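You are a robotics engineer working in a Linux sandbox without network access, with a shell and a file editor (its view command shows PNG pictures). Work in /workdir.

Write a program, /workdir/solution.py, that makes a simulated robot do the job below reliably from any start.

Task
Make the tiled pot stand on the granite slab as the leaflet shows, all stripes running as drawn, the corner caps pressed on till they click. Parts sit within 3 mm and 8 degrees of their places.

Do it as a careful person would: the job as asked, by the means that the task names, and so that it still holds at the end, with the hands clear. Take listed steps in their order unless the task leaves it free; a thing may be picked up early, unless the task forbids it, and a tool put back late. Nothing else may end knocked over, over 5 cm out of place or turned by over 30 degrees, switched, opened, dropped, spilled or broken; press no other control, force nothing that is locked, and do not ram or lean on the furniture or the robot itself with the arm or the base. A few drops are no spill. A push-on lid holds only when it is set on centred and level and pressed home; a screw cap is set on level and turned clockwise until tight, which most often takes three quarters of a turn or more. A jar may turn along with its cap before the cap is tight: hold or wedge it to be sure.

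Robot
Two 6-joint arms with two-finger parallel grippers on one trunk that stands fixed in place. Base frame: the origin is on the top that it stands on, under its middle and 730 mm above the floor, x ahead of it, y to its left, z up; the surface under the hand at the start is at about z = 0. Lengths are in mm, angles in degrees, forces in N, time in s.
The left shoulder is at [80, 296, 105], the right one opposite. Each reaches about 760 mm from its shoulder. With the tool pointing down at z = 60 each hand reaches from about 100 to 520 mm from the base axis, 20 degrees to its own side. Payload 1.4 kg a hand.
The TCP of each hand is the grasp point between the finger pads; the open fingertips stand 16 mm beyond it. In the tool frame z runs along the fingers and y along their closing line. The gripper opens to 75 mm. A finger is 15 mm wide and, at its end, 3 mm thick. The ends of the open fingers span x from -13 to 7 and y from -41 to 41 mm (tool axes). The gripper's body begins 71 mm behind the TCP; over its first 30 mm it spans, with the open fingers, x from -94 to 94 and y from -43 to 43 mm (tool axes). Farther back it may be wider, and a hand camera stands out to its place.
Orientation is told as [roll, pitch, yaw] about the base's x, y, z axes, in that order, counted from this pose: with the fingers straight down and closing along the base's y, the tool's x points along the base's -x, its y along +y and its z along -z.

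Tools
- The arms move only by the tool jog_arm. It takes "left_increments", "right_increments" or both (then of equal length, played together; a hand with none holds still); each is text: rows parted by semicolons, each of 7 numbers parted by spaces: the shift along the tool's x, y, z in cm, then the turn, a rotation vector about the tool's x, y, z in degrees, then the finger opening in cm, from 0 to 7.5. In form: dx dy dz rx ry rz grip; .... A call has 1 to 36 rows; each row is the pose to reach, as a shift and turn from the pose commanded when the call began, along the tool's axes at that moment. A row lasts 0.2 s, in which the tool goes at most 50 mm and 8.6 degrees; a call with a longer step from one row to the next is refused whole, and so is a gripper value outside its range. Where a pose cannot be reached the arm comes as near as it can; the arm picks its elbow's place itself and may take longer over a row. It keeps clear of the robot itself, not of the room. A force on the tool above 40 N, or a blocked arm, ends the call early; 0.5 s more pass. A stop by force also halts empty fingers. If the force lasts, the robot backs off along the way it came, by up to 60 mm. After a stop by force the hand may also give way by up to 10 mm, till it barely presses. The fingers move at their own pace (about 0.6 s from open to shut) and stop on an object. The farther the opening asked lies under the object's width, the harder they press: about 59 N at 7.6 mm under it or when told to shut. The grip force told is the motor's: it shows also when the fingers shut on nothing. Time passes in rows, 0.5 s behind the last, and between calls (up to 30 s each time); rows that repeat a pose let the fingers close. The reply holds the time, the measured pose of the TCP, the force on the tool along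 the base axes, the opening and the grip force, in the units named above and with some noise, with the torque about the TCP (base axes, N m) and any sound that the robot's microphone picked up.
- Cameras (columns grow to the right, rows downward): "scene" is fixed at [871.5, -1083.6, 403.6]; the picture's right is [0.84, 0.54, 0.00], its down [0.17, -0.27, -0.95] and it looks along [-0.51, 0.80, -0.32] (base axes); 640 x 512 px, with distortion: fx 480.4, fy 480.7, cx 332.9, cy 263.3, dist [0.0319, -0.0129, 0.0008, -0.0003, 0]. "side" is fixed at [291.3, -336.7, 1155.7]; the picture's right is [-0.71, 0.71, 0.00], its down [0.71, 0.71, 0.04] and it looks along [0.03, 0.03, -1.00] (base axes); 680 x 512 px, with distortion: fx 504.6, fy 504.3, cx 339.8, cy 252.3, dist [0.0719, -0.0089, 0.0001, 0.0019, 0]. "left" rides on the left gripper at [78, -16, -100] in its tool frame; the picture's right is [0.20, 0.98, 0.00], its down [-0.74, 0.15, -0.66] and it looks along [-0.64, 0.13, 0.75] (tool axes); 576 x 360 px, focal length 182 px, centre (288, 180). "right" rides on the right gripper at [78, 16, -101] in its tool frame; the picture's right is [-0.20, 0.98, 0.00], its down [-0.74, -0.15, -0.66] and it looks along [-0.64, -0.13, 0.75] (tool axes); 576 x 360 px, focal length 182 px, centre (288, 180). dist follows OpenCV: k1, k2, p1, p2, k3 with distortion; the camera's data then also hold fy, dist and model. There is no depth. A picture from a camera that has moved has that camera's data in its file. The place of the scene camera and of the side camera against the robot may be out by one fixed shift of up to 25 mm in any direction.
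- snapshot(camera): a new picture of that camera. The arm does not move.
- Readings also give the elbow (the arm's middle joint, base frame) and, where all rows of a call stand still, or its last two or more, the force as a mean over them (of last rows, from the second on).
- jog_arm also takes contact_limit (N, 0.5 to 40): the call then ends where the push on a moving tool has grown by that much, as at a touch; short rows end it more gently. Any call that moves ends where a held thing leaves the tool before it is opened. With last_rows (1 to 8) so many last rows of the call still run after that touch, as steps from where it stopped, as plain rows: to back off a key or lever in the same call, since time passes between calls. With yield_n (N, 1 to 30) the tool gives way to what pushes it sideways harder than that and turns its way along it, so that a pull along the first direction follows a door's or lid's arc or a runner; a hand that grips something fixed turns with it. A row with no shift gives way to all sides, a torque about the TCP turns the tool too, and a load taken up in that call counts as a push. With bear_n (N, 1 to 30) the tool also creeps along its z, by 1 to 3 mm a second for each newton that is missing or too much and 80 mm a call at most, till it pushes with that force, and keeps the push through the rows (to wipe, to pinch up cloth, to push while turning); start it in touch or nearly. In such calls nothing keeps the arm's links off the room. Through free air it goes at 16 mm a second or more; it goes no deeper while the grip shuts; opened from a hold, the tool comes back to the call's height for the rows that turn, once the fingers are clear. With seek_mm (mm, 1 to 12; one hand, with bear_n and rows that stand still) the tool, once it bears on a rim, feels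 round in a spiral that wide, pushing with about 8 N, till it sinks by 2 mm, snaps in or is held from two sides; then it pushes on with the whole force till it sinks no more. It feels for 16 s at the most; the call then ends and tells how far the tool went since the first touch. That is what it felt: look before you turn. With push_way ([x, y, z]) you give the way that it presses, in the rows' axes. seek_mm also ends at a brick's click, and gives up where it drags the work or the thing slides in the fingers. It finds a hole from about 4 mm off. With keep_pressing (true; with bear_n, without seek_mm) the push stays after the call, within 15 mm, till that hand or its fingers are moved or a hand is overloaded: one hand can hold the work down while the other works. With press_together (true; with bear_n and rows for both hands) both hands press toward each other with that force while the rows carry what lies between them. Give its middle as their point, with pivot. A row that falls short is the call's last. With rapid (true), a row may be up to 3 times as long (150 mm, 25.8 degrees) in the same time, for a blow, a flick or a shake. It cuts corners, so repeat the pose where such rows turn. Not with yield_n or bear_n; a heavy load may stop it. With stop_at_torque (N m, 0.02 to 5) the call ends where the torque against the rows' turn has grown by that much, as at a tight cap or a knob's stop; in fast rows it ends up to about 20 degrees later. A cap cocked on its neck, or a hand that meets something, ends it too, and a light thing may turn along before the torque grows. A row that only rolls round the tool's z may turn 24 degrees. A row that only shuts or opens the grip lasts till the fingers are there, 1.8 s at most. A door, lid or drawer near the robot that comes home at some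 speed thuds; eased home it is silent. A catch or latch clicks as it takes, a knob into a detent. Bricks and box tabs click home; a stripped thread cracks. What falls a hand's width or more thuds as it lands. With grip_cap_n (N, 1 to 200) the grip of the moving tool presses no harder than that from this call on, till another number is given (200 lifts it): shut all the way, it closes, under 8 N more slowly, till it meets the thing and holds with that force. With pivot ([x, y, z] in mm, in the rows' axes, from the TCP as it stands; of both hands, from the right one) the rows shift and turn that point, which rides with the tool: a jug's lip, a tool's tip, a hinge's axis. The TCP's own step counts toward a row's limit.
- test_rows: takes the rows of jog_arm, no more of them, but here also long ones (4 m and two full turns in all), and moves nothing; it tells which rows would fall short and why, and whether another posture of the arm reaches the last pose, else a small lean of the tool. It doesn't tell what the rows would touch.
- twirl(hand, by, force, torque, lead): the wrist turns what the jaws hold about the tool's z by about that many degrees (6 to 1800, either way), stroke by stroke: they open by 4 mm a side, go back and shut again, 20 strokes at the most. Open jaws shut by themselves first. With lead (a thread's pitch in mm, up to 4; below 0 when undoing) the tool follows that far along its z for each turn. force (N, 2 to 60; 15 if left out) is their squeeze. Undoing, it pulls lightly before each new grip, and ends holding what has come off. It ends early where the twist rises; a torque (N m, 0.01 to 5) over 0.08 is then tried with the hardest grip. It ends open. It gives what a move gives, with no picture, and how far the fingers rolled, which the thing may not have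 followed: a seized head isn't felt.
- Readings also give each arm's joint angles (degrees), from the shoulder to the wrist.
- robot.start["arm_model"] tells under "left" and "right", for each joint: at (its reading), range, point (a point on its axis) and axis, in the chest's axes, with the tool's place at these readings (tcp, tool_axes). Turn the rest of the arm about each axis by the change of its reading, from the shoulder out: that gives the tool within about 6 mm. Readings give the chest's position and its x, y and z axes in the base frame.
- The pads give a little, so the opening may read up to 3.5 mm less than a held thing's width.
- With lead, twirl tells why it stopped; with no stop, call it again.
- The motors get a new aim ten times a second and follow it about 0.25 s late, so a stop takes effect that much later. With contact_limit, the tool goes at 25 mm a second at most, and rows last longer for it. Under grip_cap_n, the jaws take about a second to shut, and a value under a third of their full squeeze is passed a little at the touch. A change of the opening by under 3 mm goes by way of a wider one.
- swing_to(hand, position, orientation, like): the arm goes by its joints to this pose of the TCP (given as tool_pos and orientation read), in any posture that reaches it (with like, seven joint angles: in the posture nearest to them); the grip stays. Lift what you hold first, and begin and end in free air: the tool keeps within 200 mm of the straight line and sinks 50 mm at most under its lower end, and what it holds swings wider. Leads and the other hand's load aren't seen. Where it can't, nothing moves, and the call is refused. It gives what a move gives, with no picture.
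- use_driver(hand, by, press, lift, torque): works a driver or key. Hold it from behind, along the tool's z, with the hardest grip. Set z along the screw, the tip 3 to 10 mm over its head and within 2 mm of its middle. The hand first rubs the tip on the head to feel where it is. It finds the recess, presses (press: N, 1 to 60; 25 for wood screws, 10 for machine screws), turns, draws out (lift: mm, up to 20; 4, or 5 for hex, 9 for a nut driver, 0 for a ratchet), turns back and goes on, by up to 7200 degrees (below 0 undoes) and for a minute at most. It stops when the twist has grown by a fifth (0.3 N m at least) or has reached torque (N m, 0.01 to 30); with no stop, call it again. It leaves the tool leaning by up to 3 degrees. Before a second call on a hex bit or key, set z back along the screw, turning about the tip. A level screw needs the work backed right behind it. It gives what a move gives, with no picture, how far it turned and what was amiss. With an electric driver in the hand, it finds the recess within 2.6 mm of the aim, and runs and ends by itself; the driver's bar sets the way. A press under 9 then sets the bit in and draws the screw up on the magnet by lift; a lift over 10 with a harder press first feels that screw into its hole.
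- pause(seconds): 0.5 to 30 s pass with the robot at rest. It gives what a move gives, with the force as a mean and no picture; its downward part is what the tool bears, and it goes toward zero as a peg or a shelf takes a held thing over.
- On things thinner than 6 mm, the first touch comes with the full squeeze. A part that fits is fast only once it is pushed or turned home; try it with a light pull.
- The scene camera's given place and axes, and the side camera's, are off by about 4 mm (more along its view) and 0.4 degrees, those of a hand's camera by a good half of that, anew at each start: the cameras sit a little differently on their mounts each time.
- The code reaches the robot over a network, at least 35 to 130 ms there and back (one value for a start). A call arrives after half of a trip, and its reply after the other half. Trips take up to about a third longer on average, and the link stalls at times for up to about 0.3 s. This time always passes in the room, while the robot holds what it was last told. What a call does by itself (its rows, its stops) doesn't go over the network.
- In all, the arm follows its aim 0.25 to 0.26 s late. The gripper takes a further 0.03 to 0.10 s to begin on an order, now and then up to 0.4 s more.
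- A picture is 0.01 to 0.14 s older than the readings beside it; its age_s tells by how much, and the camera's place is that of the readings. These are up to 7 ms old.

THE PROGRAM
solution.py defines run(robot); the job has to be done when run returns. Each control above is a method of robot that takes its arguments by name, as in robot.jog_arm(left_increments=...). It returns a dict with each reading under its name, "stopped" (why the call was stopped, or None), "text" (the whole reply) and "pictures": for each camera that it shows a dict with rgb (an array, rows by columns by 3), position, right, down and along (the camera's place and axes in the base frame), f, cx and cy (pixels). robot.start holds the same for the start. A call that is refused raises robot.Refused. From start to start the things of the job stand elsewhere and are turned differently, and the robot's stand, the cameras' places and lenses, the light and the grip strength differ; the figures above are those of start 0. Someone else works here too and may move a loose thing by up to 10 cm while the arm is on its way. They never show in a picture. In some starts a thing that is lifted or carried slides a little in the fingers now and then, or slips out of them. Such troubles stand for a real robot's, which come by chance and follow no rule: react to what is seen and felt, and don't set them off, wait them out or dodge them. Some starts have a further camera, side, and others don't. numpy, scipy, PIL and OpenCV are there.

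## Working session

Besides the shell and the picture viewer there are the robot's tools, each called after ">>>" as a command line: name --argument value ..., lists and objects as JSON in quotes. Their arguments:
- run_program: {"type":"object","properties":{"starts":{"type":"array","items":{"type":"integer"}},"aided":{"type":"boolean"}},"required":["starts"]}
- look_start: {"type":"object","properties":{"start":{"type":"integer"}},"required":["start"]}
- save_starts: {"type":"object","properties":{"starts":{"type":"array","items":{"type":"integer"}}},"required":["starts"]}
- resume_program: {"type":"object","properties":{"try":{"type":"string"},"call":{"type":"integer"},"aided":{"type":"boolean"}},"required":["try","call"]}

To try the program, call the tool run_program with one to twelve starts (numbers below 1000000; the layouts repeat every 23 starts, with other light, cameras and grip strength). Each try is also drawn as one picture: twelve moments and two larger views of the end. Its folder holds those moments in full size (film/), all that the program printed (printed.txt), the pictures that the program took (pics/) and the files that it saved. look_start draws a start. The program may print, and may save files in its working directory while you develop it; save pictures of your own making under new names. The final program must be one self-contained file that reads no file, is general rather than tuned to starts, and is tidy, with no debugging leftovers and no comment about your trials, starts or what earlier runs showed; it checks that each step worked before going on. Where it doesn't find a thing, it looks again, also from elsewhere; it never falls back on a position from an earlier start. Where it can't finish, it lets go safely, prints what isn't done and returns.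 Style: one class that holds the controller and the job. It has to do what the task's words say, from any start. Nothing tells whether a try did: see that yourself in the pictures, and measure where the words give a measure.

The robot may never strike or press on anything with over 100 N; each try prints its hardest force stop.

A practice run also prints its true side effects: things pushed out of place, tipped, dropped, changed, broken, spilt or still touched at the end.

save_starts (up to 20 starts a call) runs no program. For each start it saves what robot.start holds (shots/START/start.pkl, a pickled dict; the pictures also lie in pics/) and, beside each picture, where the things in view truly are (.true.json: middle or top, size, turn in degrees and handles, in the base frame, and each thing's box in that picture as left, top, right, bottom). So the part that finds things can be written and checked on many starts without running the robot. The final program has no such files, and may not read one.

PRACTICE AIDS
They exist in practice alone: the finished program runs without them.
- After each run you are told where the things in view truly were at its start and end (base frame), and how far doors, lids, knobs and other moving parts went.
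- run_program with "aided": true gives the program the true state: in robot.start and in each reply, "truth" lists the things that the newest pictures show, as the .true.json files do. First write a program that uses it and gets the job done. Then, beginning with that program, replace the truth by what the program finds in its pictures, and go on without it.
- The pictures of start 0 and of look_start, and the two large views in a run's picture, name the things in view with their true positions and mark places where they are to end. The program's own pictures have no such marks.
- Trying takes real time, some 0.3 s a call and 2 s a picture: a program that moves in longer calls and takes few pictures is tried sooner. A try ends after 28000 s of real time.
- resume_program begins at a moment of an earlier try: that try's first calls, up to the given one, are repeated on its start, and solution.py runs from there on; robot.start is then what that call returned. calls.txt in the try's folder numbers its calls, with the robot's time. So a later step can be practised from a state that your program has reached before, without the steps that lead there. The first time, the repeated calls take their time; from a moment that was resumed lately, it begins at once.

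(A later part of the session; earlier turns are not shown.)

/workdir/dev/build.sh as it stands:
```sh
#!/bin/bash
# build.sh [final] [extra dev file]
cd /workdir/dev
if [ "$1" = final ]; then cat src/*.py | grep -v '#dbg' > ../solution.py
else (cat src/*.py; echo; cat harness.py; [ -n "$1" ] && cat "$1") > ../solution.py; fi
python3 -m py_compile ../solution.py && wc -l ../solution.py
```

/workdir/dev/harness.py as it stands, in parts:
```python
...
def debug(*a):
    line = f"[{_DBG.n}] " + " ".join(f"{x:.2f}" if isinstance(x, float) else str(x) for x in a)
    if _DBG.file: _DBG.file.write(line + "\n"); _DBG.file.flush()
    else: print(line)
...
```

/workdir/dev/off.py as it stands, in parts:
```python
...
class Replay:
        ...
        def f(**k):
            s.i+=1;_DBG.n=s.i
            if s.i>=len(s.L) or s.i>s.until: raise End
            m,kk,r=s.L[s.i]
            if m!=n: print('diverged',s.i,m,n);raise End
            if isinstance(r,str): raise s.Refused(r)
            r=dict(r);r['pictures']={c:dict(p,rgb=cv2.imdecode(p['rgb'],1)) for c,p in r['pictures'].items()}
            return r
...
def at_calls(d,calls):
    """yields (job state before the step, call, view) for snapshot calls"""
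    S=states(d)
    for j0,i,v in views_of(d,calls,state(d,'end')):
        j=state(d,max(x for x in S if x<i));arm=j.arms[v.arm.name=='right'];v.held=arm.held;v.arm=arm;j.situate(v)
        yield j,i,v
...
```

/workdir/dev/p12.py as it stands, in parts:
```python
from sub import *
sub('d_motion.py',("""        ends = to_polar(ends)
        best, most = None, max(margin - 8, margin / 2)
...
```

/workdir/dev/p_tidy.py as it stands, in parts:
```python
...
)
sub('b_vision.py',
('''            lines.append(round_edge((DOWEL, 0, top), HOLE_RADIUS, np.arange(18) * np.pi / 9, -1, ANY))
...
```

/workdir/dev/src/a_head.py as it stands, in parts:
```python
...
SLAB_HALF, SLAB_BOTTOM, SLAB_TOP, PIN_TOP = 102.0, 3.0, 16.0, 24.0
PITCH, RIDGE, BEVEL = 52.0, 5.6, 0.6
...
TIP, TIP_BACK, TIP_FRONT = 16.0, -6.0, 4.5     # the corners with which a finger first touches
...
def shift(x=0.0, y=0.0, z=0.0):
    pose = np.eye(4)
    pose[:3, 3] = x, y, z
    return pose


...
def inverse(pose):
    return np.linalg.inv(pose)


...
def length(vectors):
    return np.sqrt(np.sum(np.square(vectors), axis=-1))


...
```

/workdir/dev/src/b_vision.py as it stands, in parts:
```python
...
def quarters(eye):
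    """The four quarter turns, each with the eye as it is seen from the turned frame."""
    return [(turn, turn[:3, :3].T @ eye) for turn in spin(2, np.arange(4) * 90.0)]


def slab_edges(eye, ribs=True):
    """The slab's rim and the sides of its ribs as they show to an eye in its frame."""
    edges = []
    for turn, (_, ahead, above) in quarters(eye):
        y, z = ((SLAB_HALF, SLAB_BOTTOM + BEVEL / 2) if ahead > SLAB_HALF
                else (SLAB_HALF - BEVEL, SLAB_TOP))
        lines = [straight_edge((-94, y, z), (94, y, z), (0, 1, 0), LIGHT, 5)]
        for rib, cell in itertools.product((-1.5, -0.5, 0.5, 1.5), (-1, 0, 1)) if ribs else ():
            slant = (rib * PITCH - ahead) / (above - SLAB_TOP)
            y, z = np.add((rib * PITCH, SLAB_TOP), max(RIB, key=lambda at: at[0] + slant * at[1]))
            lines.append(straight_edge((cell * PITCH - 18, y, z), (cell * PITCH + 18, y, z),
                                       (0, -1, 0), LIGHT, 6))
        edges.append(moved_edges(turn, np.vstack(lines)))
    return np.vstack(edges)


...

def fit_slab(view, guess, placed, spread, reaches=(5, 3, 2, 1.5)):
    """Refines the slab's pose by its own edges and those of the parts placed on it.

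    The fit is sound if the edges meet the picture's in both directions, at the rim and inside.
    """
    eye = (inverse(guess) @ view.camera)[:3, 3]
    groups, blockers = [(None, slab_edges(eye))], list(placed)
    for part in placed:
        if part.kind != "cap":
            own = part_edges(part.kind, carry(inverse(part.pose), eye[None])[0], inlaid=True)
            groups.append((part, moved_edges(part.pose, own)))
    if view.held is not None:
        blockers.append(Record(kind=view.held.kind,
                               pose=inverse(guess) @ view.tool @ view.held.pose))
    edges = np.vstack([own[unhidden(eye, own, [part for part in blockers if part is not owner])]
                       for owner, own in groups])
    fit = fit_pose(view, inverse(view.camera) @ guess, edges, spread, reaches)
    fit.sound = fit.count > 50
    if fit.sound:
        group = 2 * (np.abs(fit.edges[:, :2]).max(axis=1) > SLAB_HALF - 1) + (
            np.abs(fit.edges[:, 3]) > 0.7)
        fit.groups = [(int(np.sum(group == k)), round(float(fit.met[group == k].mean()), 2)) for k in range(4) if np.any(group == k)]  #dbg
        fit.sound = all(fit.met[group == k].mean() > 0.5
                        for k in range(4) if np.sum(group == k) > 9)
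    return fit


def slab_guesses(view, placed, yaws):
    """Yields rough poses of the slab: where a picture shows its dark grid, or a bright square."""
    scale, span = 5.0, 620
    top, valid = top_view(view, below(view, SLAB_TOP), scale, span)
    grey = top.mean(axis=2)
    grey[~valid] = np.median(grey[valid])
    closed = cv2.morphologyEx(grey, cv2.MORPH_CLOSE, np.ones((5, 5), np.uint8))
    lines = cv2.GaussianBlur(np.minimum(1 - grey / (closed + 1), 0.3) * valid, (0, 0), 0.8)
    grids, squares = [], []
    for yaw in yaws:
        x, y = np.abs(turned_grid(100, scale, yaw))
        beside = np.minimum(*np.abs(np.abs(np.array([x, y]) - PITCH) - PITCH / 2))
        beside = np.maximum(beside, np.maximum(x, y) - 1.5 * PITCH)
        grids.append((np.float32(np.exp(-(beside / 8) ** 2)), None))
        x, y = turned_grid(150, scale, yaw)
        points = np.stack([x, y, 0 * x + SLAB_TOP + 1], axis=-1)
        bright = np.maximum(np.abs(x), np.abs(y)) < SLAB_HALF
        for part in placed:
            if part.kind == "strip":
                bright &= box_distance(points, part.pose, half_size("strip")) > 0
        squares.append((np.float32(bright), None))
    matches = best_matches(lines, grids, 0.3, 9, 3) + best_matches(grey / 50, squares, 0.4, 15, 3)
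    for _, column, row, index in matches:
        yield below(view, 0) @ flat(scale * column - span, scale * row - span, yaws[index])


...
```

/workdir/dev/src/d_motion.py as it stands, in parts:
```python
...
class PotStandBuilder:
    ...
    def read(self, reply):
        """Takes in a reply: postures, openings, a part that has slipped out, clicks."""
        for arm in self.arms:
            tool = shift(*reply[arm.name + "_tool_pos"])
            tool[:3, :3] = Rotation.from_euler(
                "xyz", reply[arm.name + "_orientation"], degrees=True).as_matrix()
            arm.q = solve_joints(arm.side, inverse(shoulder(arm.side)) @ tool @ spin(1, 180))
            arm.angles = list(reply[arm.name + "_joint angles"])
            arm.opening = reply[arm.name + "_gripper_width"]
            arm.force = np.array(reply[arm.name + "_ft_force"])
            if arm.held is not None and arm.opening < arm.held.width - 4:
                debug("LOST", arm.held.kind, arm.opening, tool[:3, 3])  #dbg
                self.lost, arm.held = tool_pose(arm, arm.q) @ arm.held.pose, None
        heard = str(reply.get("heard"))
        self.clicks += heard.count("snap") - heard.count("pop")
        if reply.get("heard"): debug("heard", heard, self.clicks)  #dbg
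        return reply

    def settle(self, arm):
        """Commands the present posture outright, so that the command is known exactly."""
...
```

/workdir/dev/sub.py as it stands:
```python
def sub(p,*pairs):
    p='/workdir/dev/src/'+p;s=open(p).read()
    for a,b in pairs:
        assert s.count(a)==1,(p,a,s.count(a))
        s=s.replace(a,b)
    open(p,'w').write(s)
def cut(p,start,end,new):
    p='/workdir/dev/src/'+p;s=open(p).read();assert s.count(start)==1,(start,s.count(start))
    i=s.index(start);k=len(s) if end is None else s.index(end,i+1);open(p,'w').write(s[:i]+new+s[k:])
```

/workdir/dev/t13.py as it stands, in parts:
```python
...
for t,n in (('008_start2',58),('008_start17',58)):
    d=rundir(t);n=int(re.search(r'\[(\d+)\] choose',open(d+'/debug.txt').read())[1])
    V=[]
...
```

```bash
cd /workdir/dev; cat > p13.py <<'E'
from sub import *
sub('b_vision.py',('''def slab_edges(eye, ribs=True):
    """The slab's rim and the sides of its ribs as they show to an eye in its frame."""
    edges = []
    for turn, (_, ahead, above) in quarters(eye):
        y, z = ((SLAB_HALF, SLAB_BOTTOM + BEVEL / 2) if ahead > SLAB_HALF
''','''def slab_edges(eye, shaded=(False, False), ribs=True):
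    """The slab's rim and the sides of its ribs as they show to an eye in its frame.

    Of a side that faces the eye it is the foot that shows, but the top if that side is shaded.
    """
    edges = []
    for (turn, (_, ahead, above)), dark in zip(quarters(eye), 2 * shaded):
        y, z = ((SLAB_HALF, SLAB_BOTTOM + BEVEL / 2) if ahead > SLAB_HALF and not dark
'''),("def fit_slab(view, guess, placed, spread, reaches=(5, 3, 2, 1.5)):","def fit_slab(view, guess, placed, spread, reaches, shaded=(False, False)):"),
("[(None, slab_edges(eye))]","[(None, slab_edges(eye, shaded))]"))
E
PYTHONPATH=. python3 p13.py; grep -n "fit_slab(\|slab_edges(" src/*.py | cut -c1-140; ls ../runs/*/log.pk | cut -d/ -f3 | tr '\n' ' '
cat > t110.py <<'E'
from off import *
import off; off.debug=lambda *a:0
from multiprocessing import Pool
def one(d):
    out=[]
    try:
        calls=[int(m) for m in re.findall(r'^\[(\d+)\] MISS',open(d+'/debug.txt').read(),re.M)]
        for j,i,v in at_calls(d,calls):
            F=[fit_slab(v,j.slab,j.placed,(6,6,3,.4,.4,2),(7,3,2,1.5),sh) for sh in itertools.product((False,True),repeat=2)]
            b=int(np.argmax([f.count for f in F]))
            tip=(v.tool@shift(z=TIP))
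            dd=(inverse(v.camera@F[b].pose)@tip-inverse(v.camera@F[0].pose)@tip)[:3,3]
            out.append((d[-12:],i,len(j.placed),b,[int(f.count) for f in F],[round(float(f.share),2) for f in F],[int(f.sound) for f in F],dd))
    except Exception as e: print(d,repr(e)[:80])
    return out
D=[os.path.dirname(f) for f in sorted(glob.glob('/workdir/runs/*/log.pk')) if int(f.split('/')[3][:3])>=9]
R=sum(Pool(2).map(one,D),[]);print(len(R));pickle.dump(R,open('shade.pkl','wb'))
for r in R:
    if length(r[-1][:2])>1.2: print(*r)
E
time python3 t110.py
```

```text
src/b_vision.py:35:def slab_edges(eye, shaded=(False, False), ribs=True):
src/b_vision.py:132:def fit_slab(view, guess, placed, spread, reaches, shaded=(False, False)):
src/b_vision.py:138:    groups, blockers = [(None, slab_edges(eye, shaded))], list(placed)
src/b_vision.py:190:        rim = fit_pose(view, pose, slab_edges(inverse(pose)[:3, 3], ribs=False), spread,
src/b_vision.py:192:        fits += [fit_slab(view, start, placed, spread, (8, 6, 4, 3, 2, 1.5))
src/g_work.py:55:        fit = fit_slab(view, guess, self.placed, (slack, slack, 1 + slack / 3, 0.4, 0.4, slack / 3),
006_start0 006_start1 006_start12 006_start15 006_start19 006_start3 007_start0 007_start11 007_start13 007_start19 008_start17 009_start6 010_start9 011_start1 011_start2 011_start3 011_start9 012_start46 012_start49 012_start51 012_start62 013_start46 014_start46 014_start51 015_start69 015_start71 015_start73 015_start74 015_start76 015_start78 016_start78 017_start72 018_start72 019_start72 020_start108 021_start124 022_start148 022_start152 023_start194 023_start198 023_start206 710
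s/011_start3 64 0 3 [224, 224, 225, 226] [0.97, 0.97, 0.97, 0.97] [1, 1, 1, 1] [ 1.12 -0.91 -1.26]
/015_start71 83 1 1 [143, 164, 162, 163] [0.87, 0.98, 0.98, 0.98] [0, 1, 1, 1] [ 0.67 -3.95 -1.03]
/015_start74 68 0 1 [154, 155, 152, 155] [0.94, 0.99, 0.92, 0.97] [1, 1, 1, 1] [ 2.95 -0.88 -2.22]
/015_start74 72 0 2 [96, 93, 97, 93] [0.97, 0.97, 0.94, 0.95] [1, 1, 1, 1] [ 0.14 -1.7  -1.04]
/015_start74 93 1 1 [105, 106, 91, 98] [0.97, 0.95, 0.96, 0.95] [1, 1, 1, 1] [ 1.23 -0.02 -0.58]
022_start148 85 1 3 [140, 144, 161, 162] [0.89, 0.92, 0.99, 0.99] [0, 1, 1, 1] [-0.39  4.71 -1.55]
022_start148 160 2 1 [214, 216, 204, 198] [0.96, 0.96, 0.95, 0.91] [1, 1, 1, 1] [ 1.36  0.07 -0.51]
022_start148 205 2 1 [210, 213, 198, 200] [0.95, 0.95, 0.94, 0.95] [1, 1, 1, 1] [ 1.46  0.02 -0.61]
022_start148 213 2 1 [228, 229, 220, 207] [0.95, 0.93, 0.94, 0.88] [1, 1, 1, 1] [ 1.35 -0.01 -0.54]
022_start152 188 0 3 [103, 172, 145, 174] [0.61, 0.97, 0.83, 0.98] [0, 1, 0, 1] [ 3.52  6.04 -5.66]
022_start152 192 0 3 [112, 118, 114, 119] [0.94, 0.98, 0.95, 0.98] [1, 1, 1, 1] [ 0.88  1.35 -1.14]
022_start152 196 0 3 [109, 118, 108, 120] [0.9, 0.98, 0.89, 0.96] [1, 1, 1, 1] [ 0.75  1.3  -1.02]
022_start152 204 0 3 [108, 124, 124, 125] [0.89, 0.98, 0.98, 0.99] [1, 1, 1, 1] [ 0.61  1.13 -0.7 ]
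023_start194 85 1 3 [122, 149, 112, 158] [0.79, 0.93, 0.74, 1.0] [0, 1, 0, 1] [-6.42  4.13 -5.58]
023_start194 88 1 2 [115, 109, 127, 120] [0.8, 0.78, 0.95, 0.9] [0, 0, 1, 1] [-0.83  5.86 -2.12]
023_start194 91 1 2 [91, 97, 122, 118] [0.68, 0.76, 0.97, 0.95] [0, 0, 1, 1] [-2.38  5.84 -3.33]
023_start198 69 0 3 [177, 229, 175, 230] [0.74, 0.96, 0.74, 0.96] [0, 1, 0, 1] [ 6.02  1.36 -2.29]
023_start198 73 0 3 [152, 180, 149, 181] [0.81, 0.94, 0.79, 0.94] [0, 1, 0, 1] [ 6.76  1.64 -1.61]
023_start198 75 0 3 [160, 156, 128, 162] [0.96, 0.95, 0.77, 0.96] [1, 1, 1, 1] [ 1.26  1.7  -1.02]
real	0m21.426s
user	0m33.699s
sys	0m0.774s
```

```bash
cd /workdir/dev; cat > p14.py <<'E'
from sub import *
sub('b_vision.py',('''def slab_guesses(view, placed, yaws):''','''def refit_slab(view, guess, placed, slack):
    """The slab's best fit within slack of a guess, whichever of its sides may be shaded."""
    spread, reaches = (slack, slack, 1 + slack / 3, 0.4, 0.4, slack / 3), (slack + 1, 3, 2, 1.5)
    fit = fit_slab(view, guess, placed, spread, reaches)
    for shaded in ((True, True), (True, False), (False, True)):
        if fit.share < 0.94 or not fit.sound:
            other = fit_slab(view, guess, placed, spread, reaches, shaded)
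            fit = other if other.count > 1.04 * fit.count else fit
    return fit


def slab_guesses(view, placed, yaws):'''))
sub('g_work.py',("""        fit = fit_slab(view, guess, self.placed, (slack, slack, 1 + slack / 3, 0.4, 0.4, slack / 3),
                       (slack + 1, 3, 2, 1.5))
""","""        fit = refit_slab(view, guess, self.placed, slack)
"""))
sub('d_motion.py',("""        if reply.get("heard"): debug("heard", heard, self.clicks)  #dbg
""","""        if reply.get("heard"): debug("heard", heard, self.clicks)  #dbg
        if "leant" in reply.get("text", ""): debug("LEANT", [l for l in reply["text"].split("\\n") if "leant" in l], [a.q for a in self.arms])  #dbg
"""))
E
PYTHONPATH=. python3 p14.py; awk 'length>100 && !/#dbg/ {print FILENAME": "FNR}' src/*.py; ./build.sh; cat x_drop.py; sed -n '/^def find_leaflet/,$p' src/b_vision.py
```

```text
2465 ../solution.py

LIMIT = 2100
def main(job):
    job.survey()
    rng = np.random.default_rng(int(abs(job.slab[0, 3]) * 1000))
    plan = {'cap': rng.integers(0, 7), 'strip': rng.integers(0, 4), 'centre': rng.integers(0, 2), 'grey': rng.integers(0, 4), 'cream': rng.integers(0, 4)}
    debug('plan', plan)
    plain = job.follow
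    def follow(arm, path):
        held = arm.held
        if held is None or plan.get(held.kind) != job.count(held.kind): return plain(arm, path)
        rows = paced(arm.side, path, 36, 7.5)
        local = carry(inverse(job.slab), (tool_pose(arm, rows) @ held.pose)[:, :3, 3])
        over = np.flatnonzero(np.abs(local[:, :2]).max(1) < (150 if held.kind == 'strip' else 120))
        if not len(over): return plain(arm, path)
        k = rng.choice(over); del plan[held.kind]
        rows = np.vstack([rows, rows[-1], rows[-1], rows[-1]])[:k + 3]
        grips = [arm.grip] * k + [width(held.kind) + 6] * 3
        debug('INJECT', held.kind, job.count(held.kind), local[k])
        job.play(arm, rows, grips)
        job.play(arm, np.array([arm.command] * 4), [width(held.kind) + 6] * 2 + [arm.grip] * 2)
        arm.command, arm.unsure = arm.q.copy(), True
        return False
    job.follow = follow
    job.survey = lambda: None
    job.work()
def find_leaflet(views, slab, least):
    """The leaflet's frame, from its bright foot of known width on the dark table."""
    scale, yaws = 5.0, np.arange(-70, 70.1, 2.0)
    x, y = np.meshgrid(np.arange(0, 1100, scale), np.arange(-850, 850, scale))
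    ground = np.stack([x, y, 0 * x], axis=-1)
    weight = np.full(x.shape, 1e-3)
    total = 0.5 * weight
    for view in views:
        seen = carry(inverse(view.camera), ground)
        pixels = project(seen)
        near = (sample(view.clear, pixels) > 0.99) * (300 / length(seen)) ** 4
        shade = sample(view.image, pixels).mean(axis=2) / view.table
        total += near * np.clip(2 * (shade - 1.25), 0, 1)
        weight += near
    bright = np.float32(total / weight)
    bright[box_distance(ground, slab, np.full(3, SLAB_HALF + 10)) <= 0] = 0
    scores = []
    for yaw in yaws:
        depth, side = turned_grid(340, scale, yaw)
        side = np.abs(side) - LEAFLET_HALF
        areas = ((1, (side < 0) & (depth > 0) & (depth < 35)),
                 (-1, (side < 60) & (depth < 0) & (depth > -35)),
                 (-0.4, (side > 0) & (side < 40) & (depth > 0) & (depth < 25)),
                 (-0.6, (side > 20) & (side < 100) & (depth > 0) & (depth < 120)))
        kernel = sum(sign * area / area.sum() for sign, area in areas)
        scores.append(cv2.filter2D(bright, -1, np.float32(kernel)))
    far = np.maximum(length(ground - slab[:3, 3]) - 350, 0)
    scores = (np.array(scores) - far / 1500) * (x > 250)
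    index, row, column = np.unravel_index(scores.argmax(), scores.shape)
    debug("leaflet", x[row, column], y[row, column], yaws[index], float(scores.max()), float((scores * (np.hypot(x - x[row, column], y - y[row, column]) > 150)).max()))  #dbg
    return flat(x[row, column], y[row, column], yaws[index]) if scores.max() > least else None


@lru_cache(None)
def appearance(kind, yaw, scale, blur):
    """A part on the table as seen from above, with each pixel's distance outside it."""
    half = np.ceil((1.2 * max(HALF[kind]) + 7) / scale) * scale
    x, y = np.abs(turned_grid(half, scale / 2, yaw))
    out = (np.hypot(x, y) - HALF[kind][0] if kind == "cap"
           else np.maximum(x - HALF[kind][0], y - HALF[kind][1]))
    image = np.float32(out < 0)
    if kind in BANDS:
        limits, shades = np.transpose(BANDS[kind] + ((np.inf, TABLE_SHADE),))
        across = np.where((out > 0) | (kind == "centre"), np.maximum(x, y), y)
        image = np.float32(shades[np.searchsorted(limits, across)])
    return cv2.GaussianBlur(image, (0, 0), 2 * blur / scale)[::2, ::2].copy(), out[::2, ::2]


def stand_out(view, kind, colours):
    """The colour feature in which a kind of part differs most from the table."""
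    red, green, blue = np.moveaxis(colours / view.tint / view.table, -1, 0)
    if kind == "cap":
        return np.float32(np.clip((red + green) / 2 - 1.4 * blue, 0, 0.6))
    if kind == "strip":
        return np.float32(np.clip((red - green) / (red + green + 0.3) - 0.01, 0, 0.11))
    return np.float32(np.minimum((red + green + blue) / 3, 5))


def resemblance(view, kind, pose, strict=False):
    """How well the picture shows a part of this kind at a pose in the camera's frame, 0 to 1.

    A strict judgement wants nearly all of the part in view, and in its usual colour.
    """
    whole = 0.85 if strict else 0.2
    blur = round(max(1, 1.1 * length(pose[:3, 3]) / FOCUS))
    pattern, out = appearance(kind, 0, 1.5, blur)
    steps = 1.5 * (np.arange(len(out)) - len(out) // 2)
    x, y = np.meshgrid(steps, steps)
    upper, lower = (project(carry(pose, np.stack([x, y, 0 * x + z], axis=-1)))
                    for z in (THICKNESS, 0))
    colours, clear = sample(view.image, upper), sample(view.clear, upper) > 0.99
    inside, ring = clear & (out < -2), clear & (out > 3) & (out < 9)
    if inside.sum() < whole * np.sum(out < -2) or not ring.any():
        return 0.0
    value = stand_out(view, kind, colours)
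    red, green, blue = colours[inside].mean(axis=0) / view.tint / view.table
    view.colour = (float((red - blue) / (red + blue)), float(green))  #dbg
    low, high, dark, bright = COLOURS[kind]
    if strict and not (low < (red - blue) / (red + blue + 1e-6) < high and dark < green < bright):
        return 0.0
    if kind in BANDS:
        shading = np.linalg.qr(np.c_[x[inside], y[inside], np.ones(inside.sum())])[0]
        seen, drawn = (one[inside] - shading @ (one[inside] @ shading) for one in (value, pattern))
        return seen @ drawn / (length(seen) * length(drawn) + 1e-9)
    limit = max(np.median(value[inside]) / 2, 0.2 if kind == "cap" else 0.015)
    beside = np.minimum(value, stand_out(view, kind, sample(view.image, lower))) < limit
    ends = [beside[ring & (sign * x > HALF[kind][0])] for sign in (1, -1)]
    unseen = 0.6 if strict else 0.8
    free = min(np.mean(zone) if len(zone) else unseen for zone in [beside[ring]] + ends)
    return np.mean(value[inside] > limit) * min(1, 0.3 + free)


def match_holes(view, pose, slack):
    """A strip's pose in the camera's frame, moved so that its holes meet the picture's; or None."""
    along = np.arange(-86.0, 87)
    lines = np.stack(np.broadcast_arrays(along[:, None], (0, 6, -6), THICKNESS), axis=-1)
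    pixels = project(carry(pose, lines))
    middle, *sides = np.moveaxis(sample(view.image, pixels), 1, 0)
    contrast = np.min([length(middle - side) / (length(side) + 5) for side in sides], axis=0)
    contrast *= (sample(view.clear, pixels) > 0.99).all(axis=1)
    contrast = np.minimum(contrast, 0.4)
    plain, holes = np.convolve(contrast, np.ones(7) / 7, "same"), {}
    for place in (DOWEL, -DOWEL):
        peak = np.argmax(plain * (np.abs(along - place) < slack))
        if plain[peak] > 0.14:
            near = np.abs(along - along[peak]) < 7
            holes[place] = np.average(along, weights=contrast ** 2 * near)
    if not holes:
        return None
    top = pose @ shift(x=np.mean([seen - place for place, seen in holes.items()]), z=THICKNESS)
    if len(holes) == 2:
        top[:3, 3] *= 2 * DOWEL / (holes[DOWEL] - holes[-DOWEL])
    return top @ shift(z=-THICKNESS)


def fit_part(view, kind, guess, spread, reaches=(5, 3, 2, 1.5), others=(), strict=False,
             pivot=np.eye(4)):
    """Refines a part's world pose; the result tells how well the picture bears it out.

    spread counts along and about the axes of the pivot, a pose in the part's frame.
    """
    edges = part_edges(kind, (inverse(guess) @ view.camera)[:3, 3], guess[2, 3] < 8, bool(others))
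    edges = edges[unhidden(view.camera[:3, 3], moved_edges(guess, edges), others)]
    edges, prior = moved_edges(inverse(pivot), edges), inverse(view.camera) @ guess @ pivot
    start, holed = prior, True
    if kind == "strip":
        start = fit_pose(view, prior, edges, np.multiply(spread, (0.01, 1, 0.01, 0.01, 0.01, 1)),
                         reaches).pose
        matched = match_holes(view, start @ inverse(pivot), 5 * spread[0])
        holed = matched is not None
        start, reaches = matched @ pivot if holed else start, (4, 3, 2, 1.5)
    fit = fit_pose(view, prior, edges, spread, reaches, start)
    pose = fit.pose @ inverse(pivot)
    part = loose_part(kind, view.camera @ pose, FOCUS / length(pose[:3, 3]))
    part.share, part.holed = fit.share, holed
    part.likeness = holed * resemblance(view, kind, pose, strict)
    tumbled = kind == "cap" and part.sharpness > 0.8 and part.likeness > 0.87     # any side up
    part.outlined = fit.share > (0.3 if tumbled else 0.45)
    return part


def find_parts(view, plane, span, only=None, slant=False):
    """The parts that lie on a frame's xy plane, or at some slant to it, within span of its origin.

    A kind that is sought alone may be partly hidden.
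    """
    found = []
    spread = (6, 6, 8, 6, 6, 6) if slant else (6, 6, 1.5, 0.3, 0.3, 6)
    for kinds, scale, step in ((TILES, 2.5, 10), (("cap",), 2.5, 180), (("strip",), 3.5, 4)):
        if only and only not in kinds:
            continue
        top, valid = top_view(view, plane @ shift(z=THICKNESS), scale, span)
        image = stand_out(view, kinds[0], top)
        if only == "strip":                        # its flanks would make it look broader
            foot, shown = top_view(view, plane, scale, span)
            image[shown] = np.minimum(image, stand_out(view, only, foot))[shown]
        image[~valid] = kinds is TILES
        choices = [(kind, yaw) for kind in ([only] if only else kinds)
                   for yaw in range(0, 90 if kind == "centre" else 180, step)]
        border = 12 if "strip" in kinds else 0 if only in TILES else None
        patterns = [(pattern, None if border is None else np.float32(out < border))
                    for kind, yaw in choices for pattern, out in [appearance(kind, yaw, scale, 2)]]
        matches = best_matches(image, patterns, 0.5, int(25 / scale), span // 12)
        for score, column, row, index in matches:
            kind, yaw = choices[index]
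            guess = plane @ flat(scale * column - span, scale * row - span, yaw)
            if kind in ("grey", "cream") and not slant:
                trials = [(kind, guess @ spin(2, turn)) for kind in TILES[1:] for turn in (0, 90)]
                kind, guess = max(trials, key=lambda trial: resemblance(
                    view, trial[0], inverse(view.camera) @ trial[1], strict=not only))
            part = fit_part(view, kind, guess, spread, (6, 4, 2.5, 1.5)[not only:], strict=not only)
            part.colour = getattr(view, "colour", None)  #dbg
            if part.likeness > 0.72 and part.outlined and only in (None, kind):
                found.append(part)
            elif only == "strip" and not (slant or part.holed) and score > 0.62:
                found.append(loose_part(kind, guess, upright=True))
                found[-1].share, found[-1].likeness = score, 0  #dbg
    return found


def find_strays(view, slab, kind):
    """The caps or tiles of a kind that lie on the slab or lean on its rim, the clearest last."""
    half, ridge = HALF[kind][0], slab @ shift(z=SLAB_TOP + RIDGE)
    found = find_parts(view, ridge, 150 + int(1.2 * half), kind, slant=True)
    tilts = (10, 23, 36, 48, 60) if kind in TILES else ()
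    for side, along, turn, tilt in itertools.product(range(0, 360, 90), (-75, 0, 75),
                                                     (-25, 0, 25), tilts):
        plane = ridge @ spin(2, side) @ flat(SLAB_HALF, along, turn) @ spin(1, tilt)
        eye = (inverse(plane) @ view.camera)[:3, 3]
        if eye[2] > 0.45 * length(eye) and length(eye) < 330:
            found += find_parts(view, plane @ shift(x=10), 45 + int(1.6 * half), kind, slant=True)
    return sorted(found, key=lambda part: part.share + part.likeness)


def spare_brown(view, known):
    """A picture's evidence for a further strip: 1 on brown that no known part explains, 0 where
    one may or where the hand hides it, else -1."""
    brown = ((stand_out(view, "strip", view.image) > 0.03)
             & (stand_out(view, "cap", view.image) < 0.25)
             & (stand_out(view, "grey", view.image) < 1.7))
    explained = np.zeros(PICTURE, np.uint8)
    for part in known:
        corners = np.vstack([outline(part.kind) + (0, 0, z) for z in (0, THICKNESS)])
        seen = carry(inverse(view.camera) @ view.slab @ part.pose, corners)
        if seen[:, 2].min() > 5:
            fill_hull(explained, project(seen), 1)
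    explained = cv2.dilate(explained, np.ones((3, 3), np.uint8))
    return cv2.GaussianBlur(np.float32(view.clear * (brown * (2.0 - explained) - 1)), (0, 0), 1)


def find_rod(views, known):
    """The rough pose of a further strip that lies anyhow on the slab, in the slab's frame; or None.

    It is the rod (x, y, z, yaw, pitch, roll) that best fits the spare brown of all views.
    """
    maps = [(inverse(view.camera) @ view.slab, spare_brown(view, known)) for view in views]
    body = np.array(list(itertools.product(np.linspace(-75, 75, 9), (-7, 7), (-3.5, 3.5))))
    random = np.random.default_rng(0)
    rods = random.uniform((-180, -180, 10, 0, -15, 0), (180, 180, 45, 180, 15, 180), (30000, 6))
    for stride in np.geomspace(10, 0.5, 14):
        poses = spin(2, rods[:, 3]) @ spin(1, rods[:, 4])
        poses[:, :3, 3] = rods[:, :3]
        points = carry(poses @ spin(0, rods[:, 5]), body)
        scores = np.mean([sample(evidence, project(carry(slab, points))).mean(axis=1)
                          for slab, evidence in maps], axis=0)
        scores += np.minimum(points[..., 2].min(axis=1), 0) / 20         # the table bears it
        best = np.argsort(-scores)[:40]
        debug("rod", rods[best[0]], float(scores[best[0]])) if stride < 0.51 else 0  #dbg
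        steps = stride * random.normal(size=(60, 40, 6)) * (1, 1, 0.5, 0.7, 0.5, 6)
        rods = (rods[best] + steps).reshape(-1, 6)
        rods[:, 4] = np.clip(rods[:, 4], -20, 20)
    return poses[best[0]] @ shift(z=-THICKNESS / 2) if scores[best[0]] > 0.15 else None


def cap_from_above(view, place):
    """The place, moved to the cap that lies near it, and whether that needs turning over.

    Seen from above, a cap on its rim is narrow, and one that is upside down shows its socket.
    """
    scale, span = 0.5, 24
    top = top_view(view, shift(*place[:2, 3], THICKNESS - 1), scale, span)[0]
    brass = cv2.morphologyEx(np.uint8(stand_out(view, "cap", top) > 0.2), cv2.MORPH_OPEN,
                             np.ones((5, 5), np.uint8))
    if brass.sum() * scale ** 2 < 80:
        return place, False
    middle, sides, _ = cv2.minAreaRect(cv2.findNonZero(brass))
    radius = scale * length(np.dstack(np.indices(brass.shape)[::-1]) - middle)
    rim, socket = (np.median(top[np.abs(radius - ring) < 1, :2]) for ring in (6.5, 3.2))
    debug("from above", np.multiply(middle, scale) - span, np.multiply(sides, scale), float(socket / rim))  #dbg
    return (shift(*np.multiply(middle, scale) - span) @ place,
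            scale * min(sides) < 15.5 or socket < 0.78 * rim)


def redness(view, pose):
    """How much the picture shows of a strip's colour where the top of one at this pose would be."""
    _, beside, above = (inverse(pose) @ view.camera)[:3, 3]
    if abs(beside) > 1.2 * (above - THICKNESS):      # one on the table beyond would look the same
        return 0.0
    points = np.array([(x, y, THICKNESS) for x in range(-70, 71, 10) for y in (-4, 4)])
    pixels = project(carry(inverse(view.camera) @ pose, points))
    colours = sample(view.image, pixels)[sample(view.clear, pixels) > 0.99]
    return np.median(stand_out(view, "strip", colours)) if len(colours) > 10 else 0.0


def lines_up(view, part, others):
    """Whether most of what a view shows of a part lies on the same rays as these others."""
    eye, half = view.camera[:3, 3], HALF[part.kind][0]
    points = carry(part.pose, np.array([(x, 0, THICKNESS) for x in np.linspace(-half, half, 25)]))
    points = points[sample(view.clear, project(carry(inverse(view.camera), points))) > 0.99]
    covered = np.zeros(len(points), bool)
    for other in others:
        size = half_size(other.kind) + (4, 4, 0)
        covered |= hidden(eye, eye + 3 * (points - eye), other.pose, size)
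    return 2 * covered.sum() > len(points)


def along_ray(view, pose, height):
    """The pose, moved to this height along the ray on which the view shows it."""
    ray = (pose @ shift(z=THICKNESS / 2) - view.camera)[:3, 3]
    return shift(*ray * (height - pose[2, 3]) / ray[2]) @ pose


def sharpness(arm, postures, points):
    """Pixels to the mm with which each posture's camera would show each point."""
    mask, sharp = hand_mask(arm.mount, arm.opening), []
    for first in range(0, len(postures), 200):
        cameras = tool_pose(arm, postures[first:first + 200]) @ arm.mount
        seen = carry(inverse(cameras), points)
        distance = length(seen)
        rise = np.maximum(cameras[:, 2, 3:] - points[:, 2], 0) / distance
        clear = sample(mask, project(seen)) > 0.99
        sharp.append(np.float32(clear * FOCUS * np.sqrt(rise) / distance))
    return np.vstack(sharp)
```

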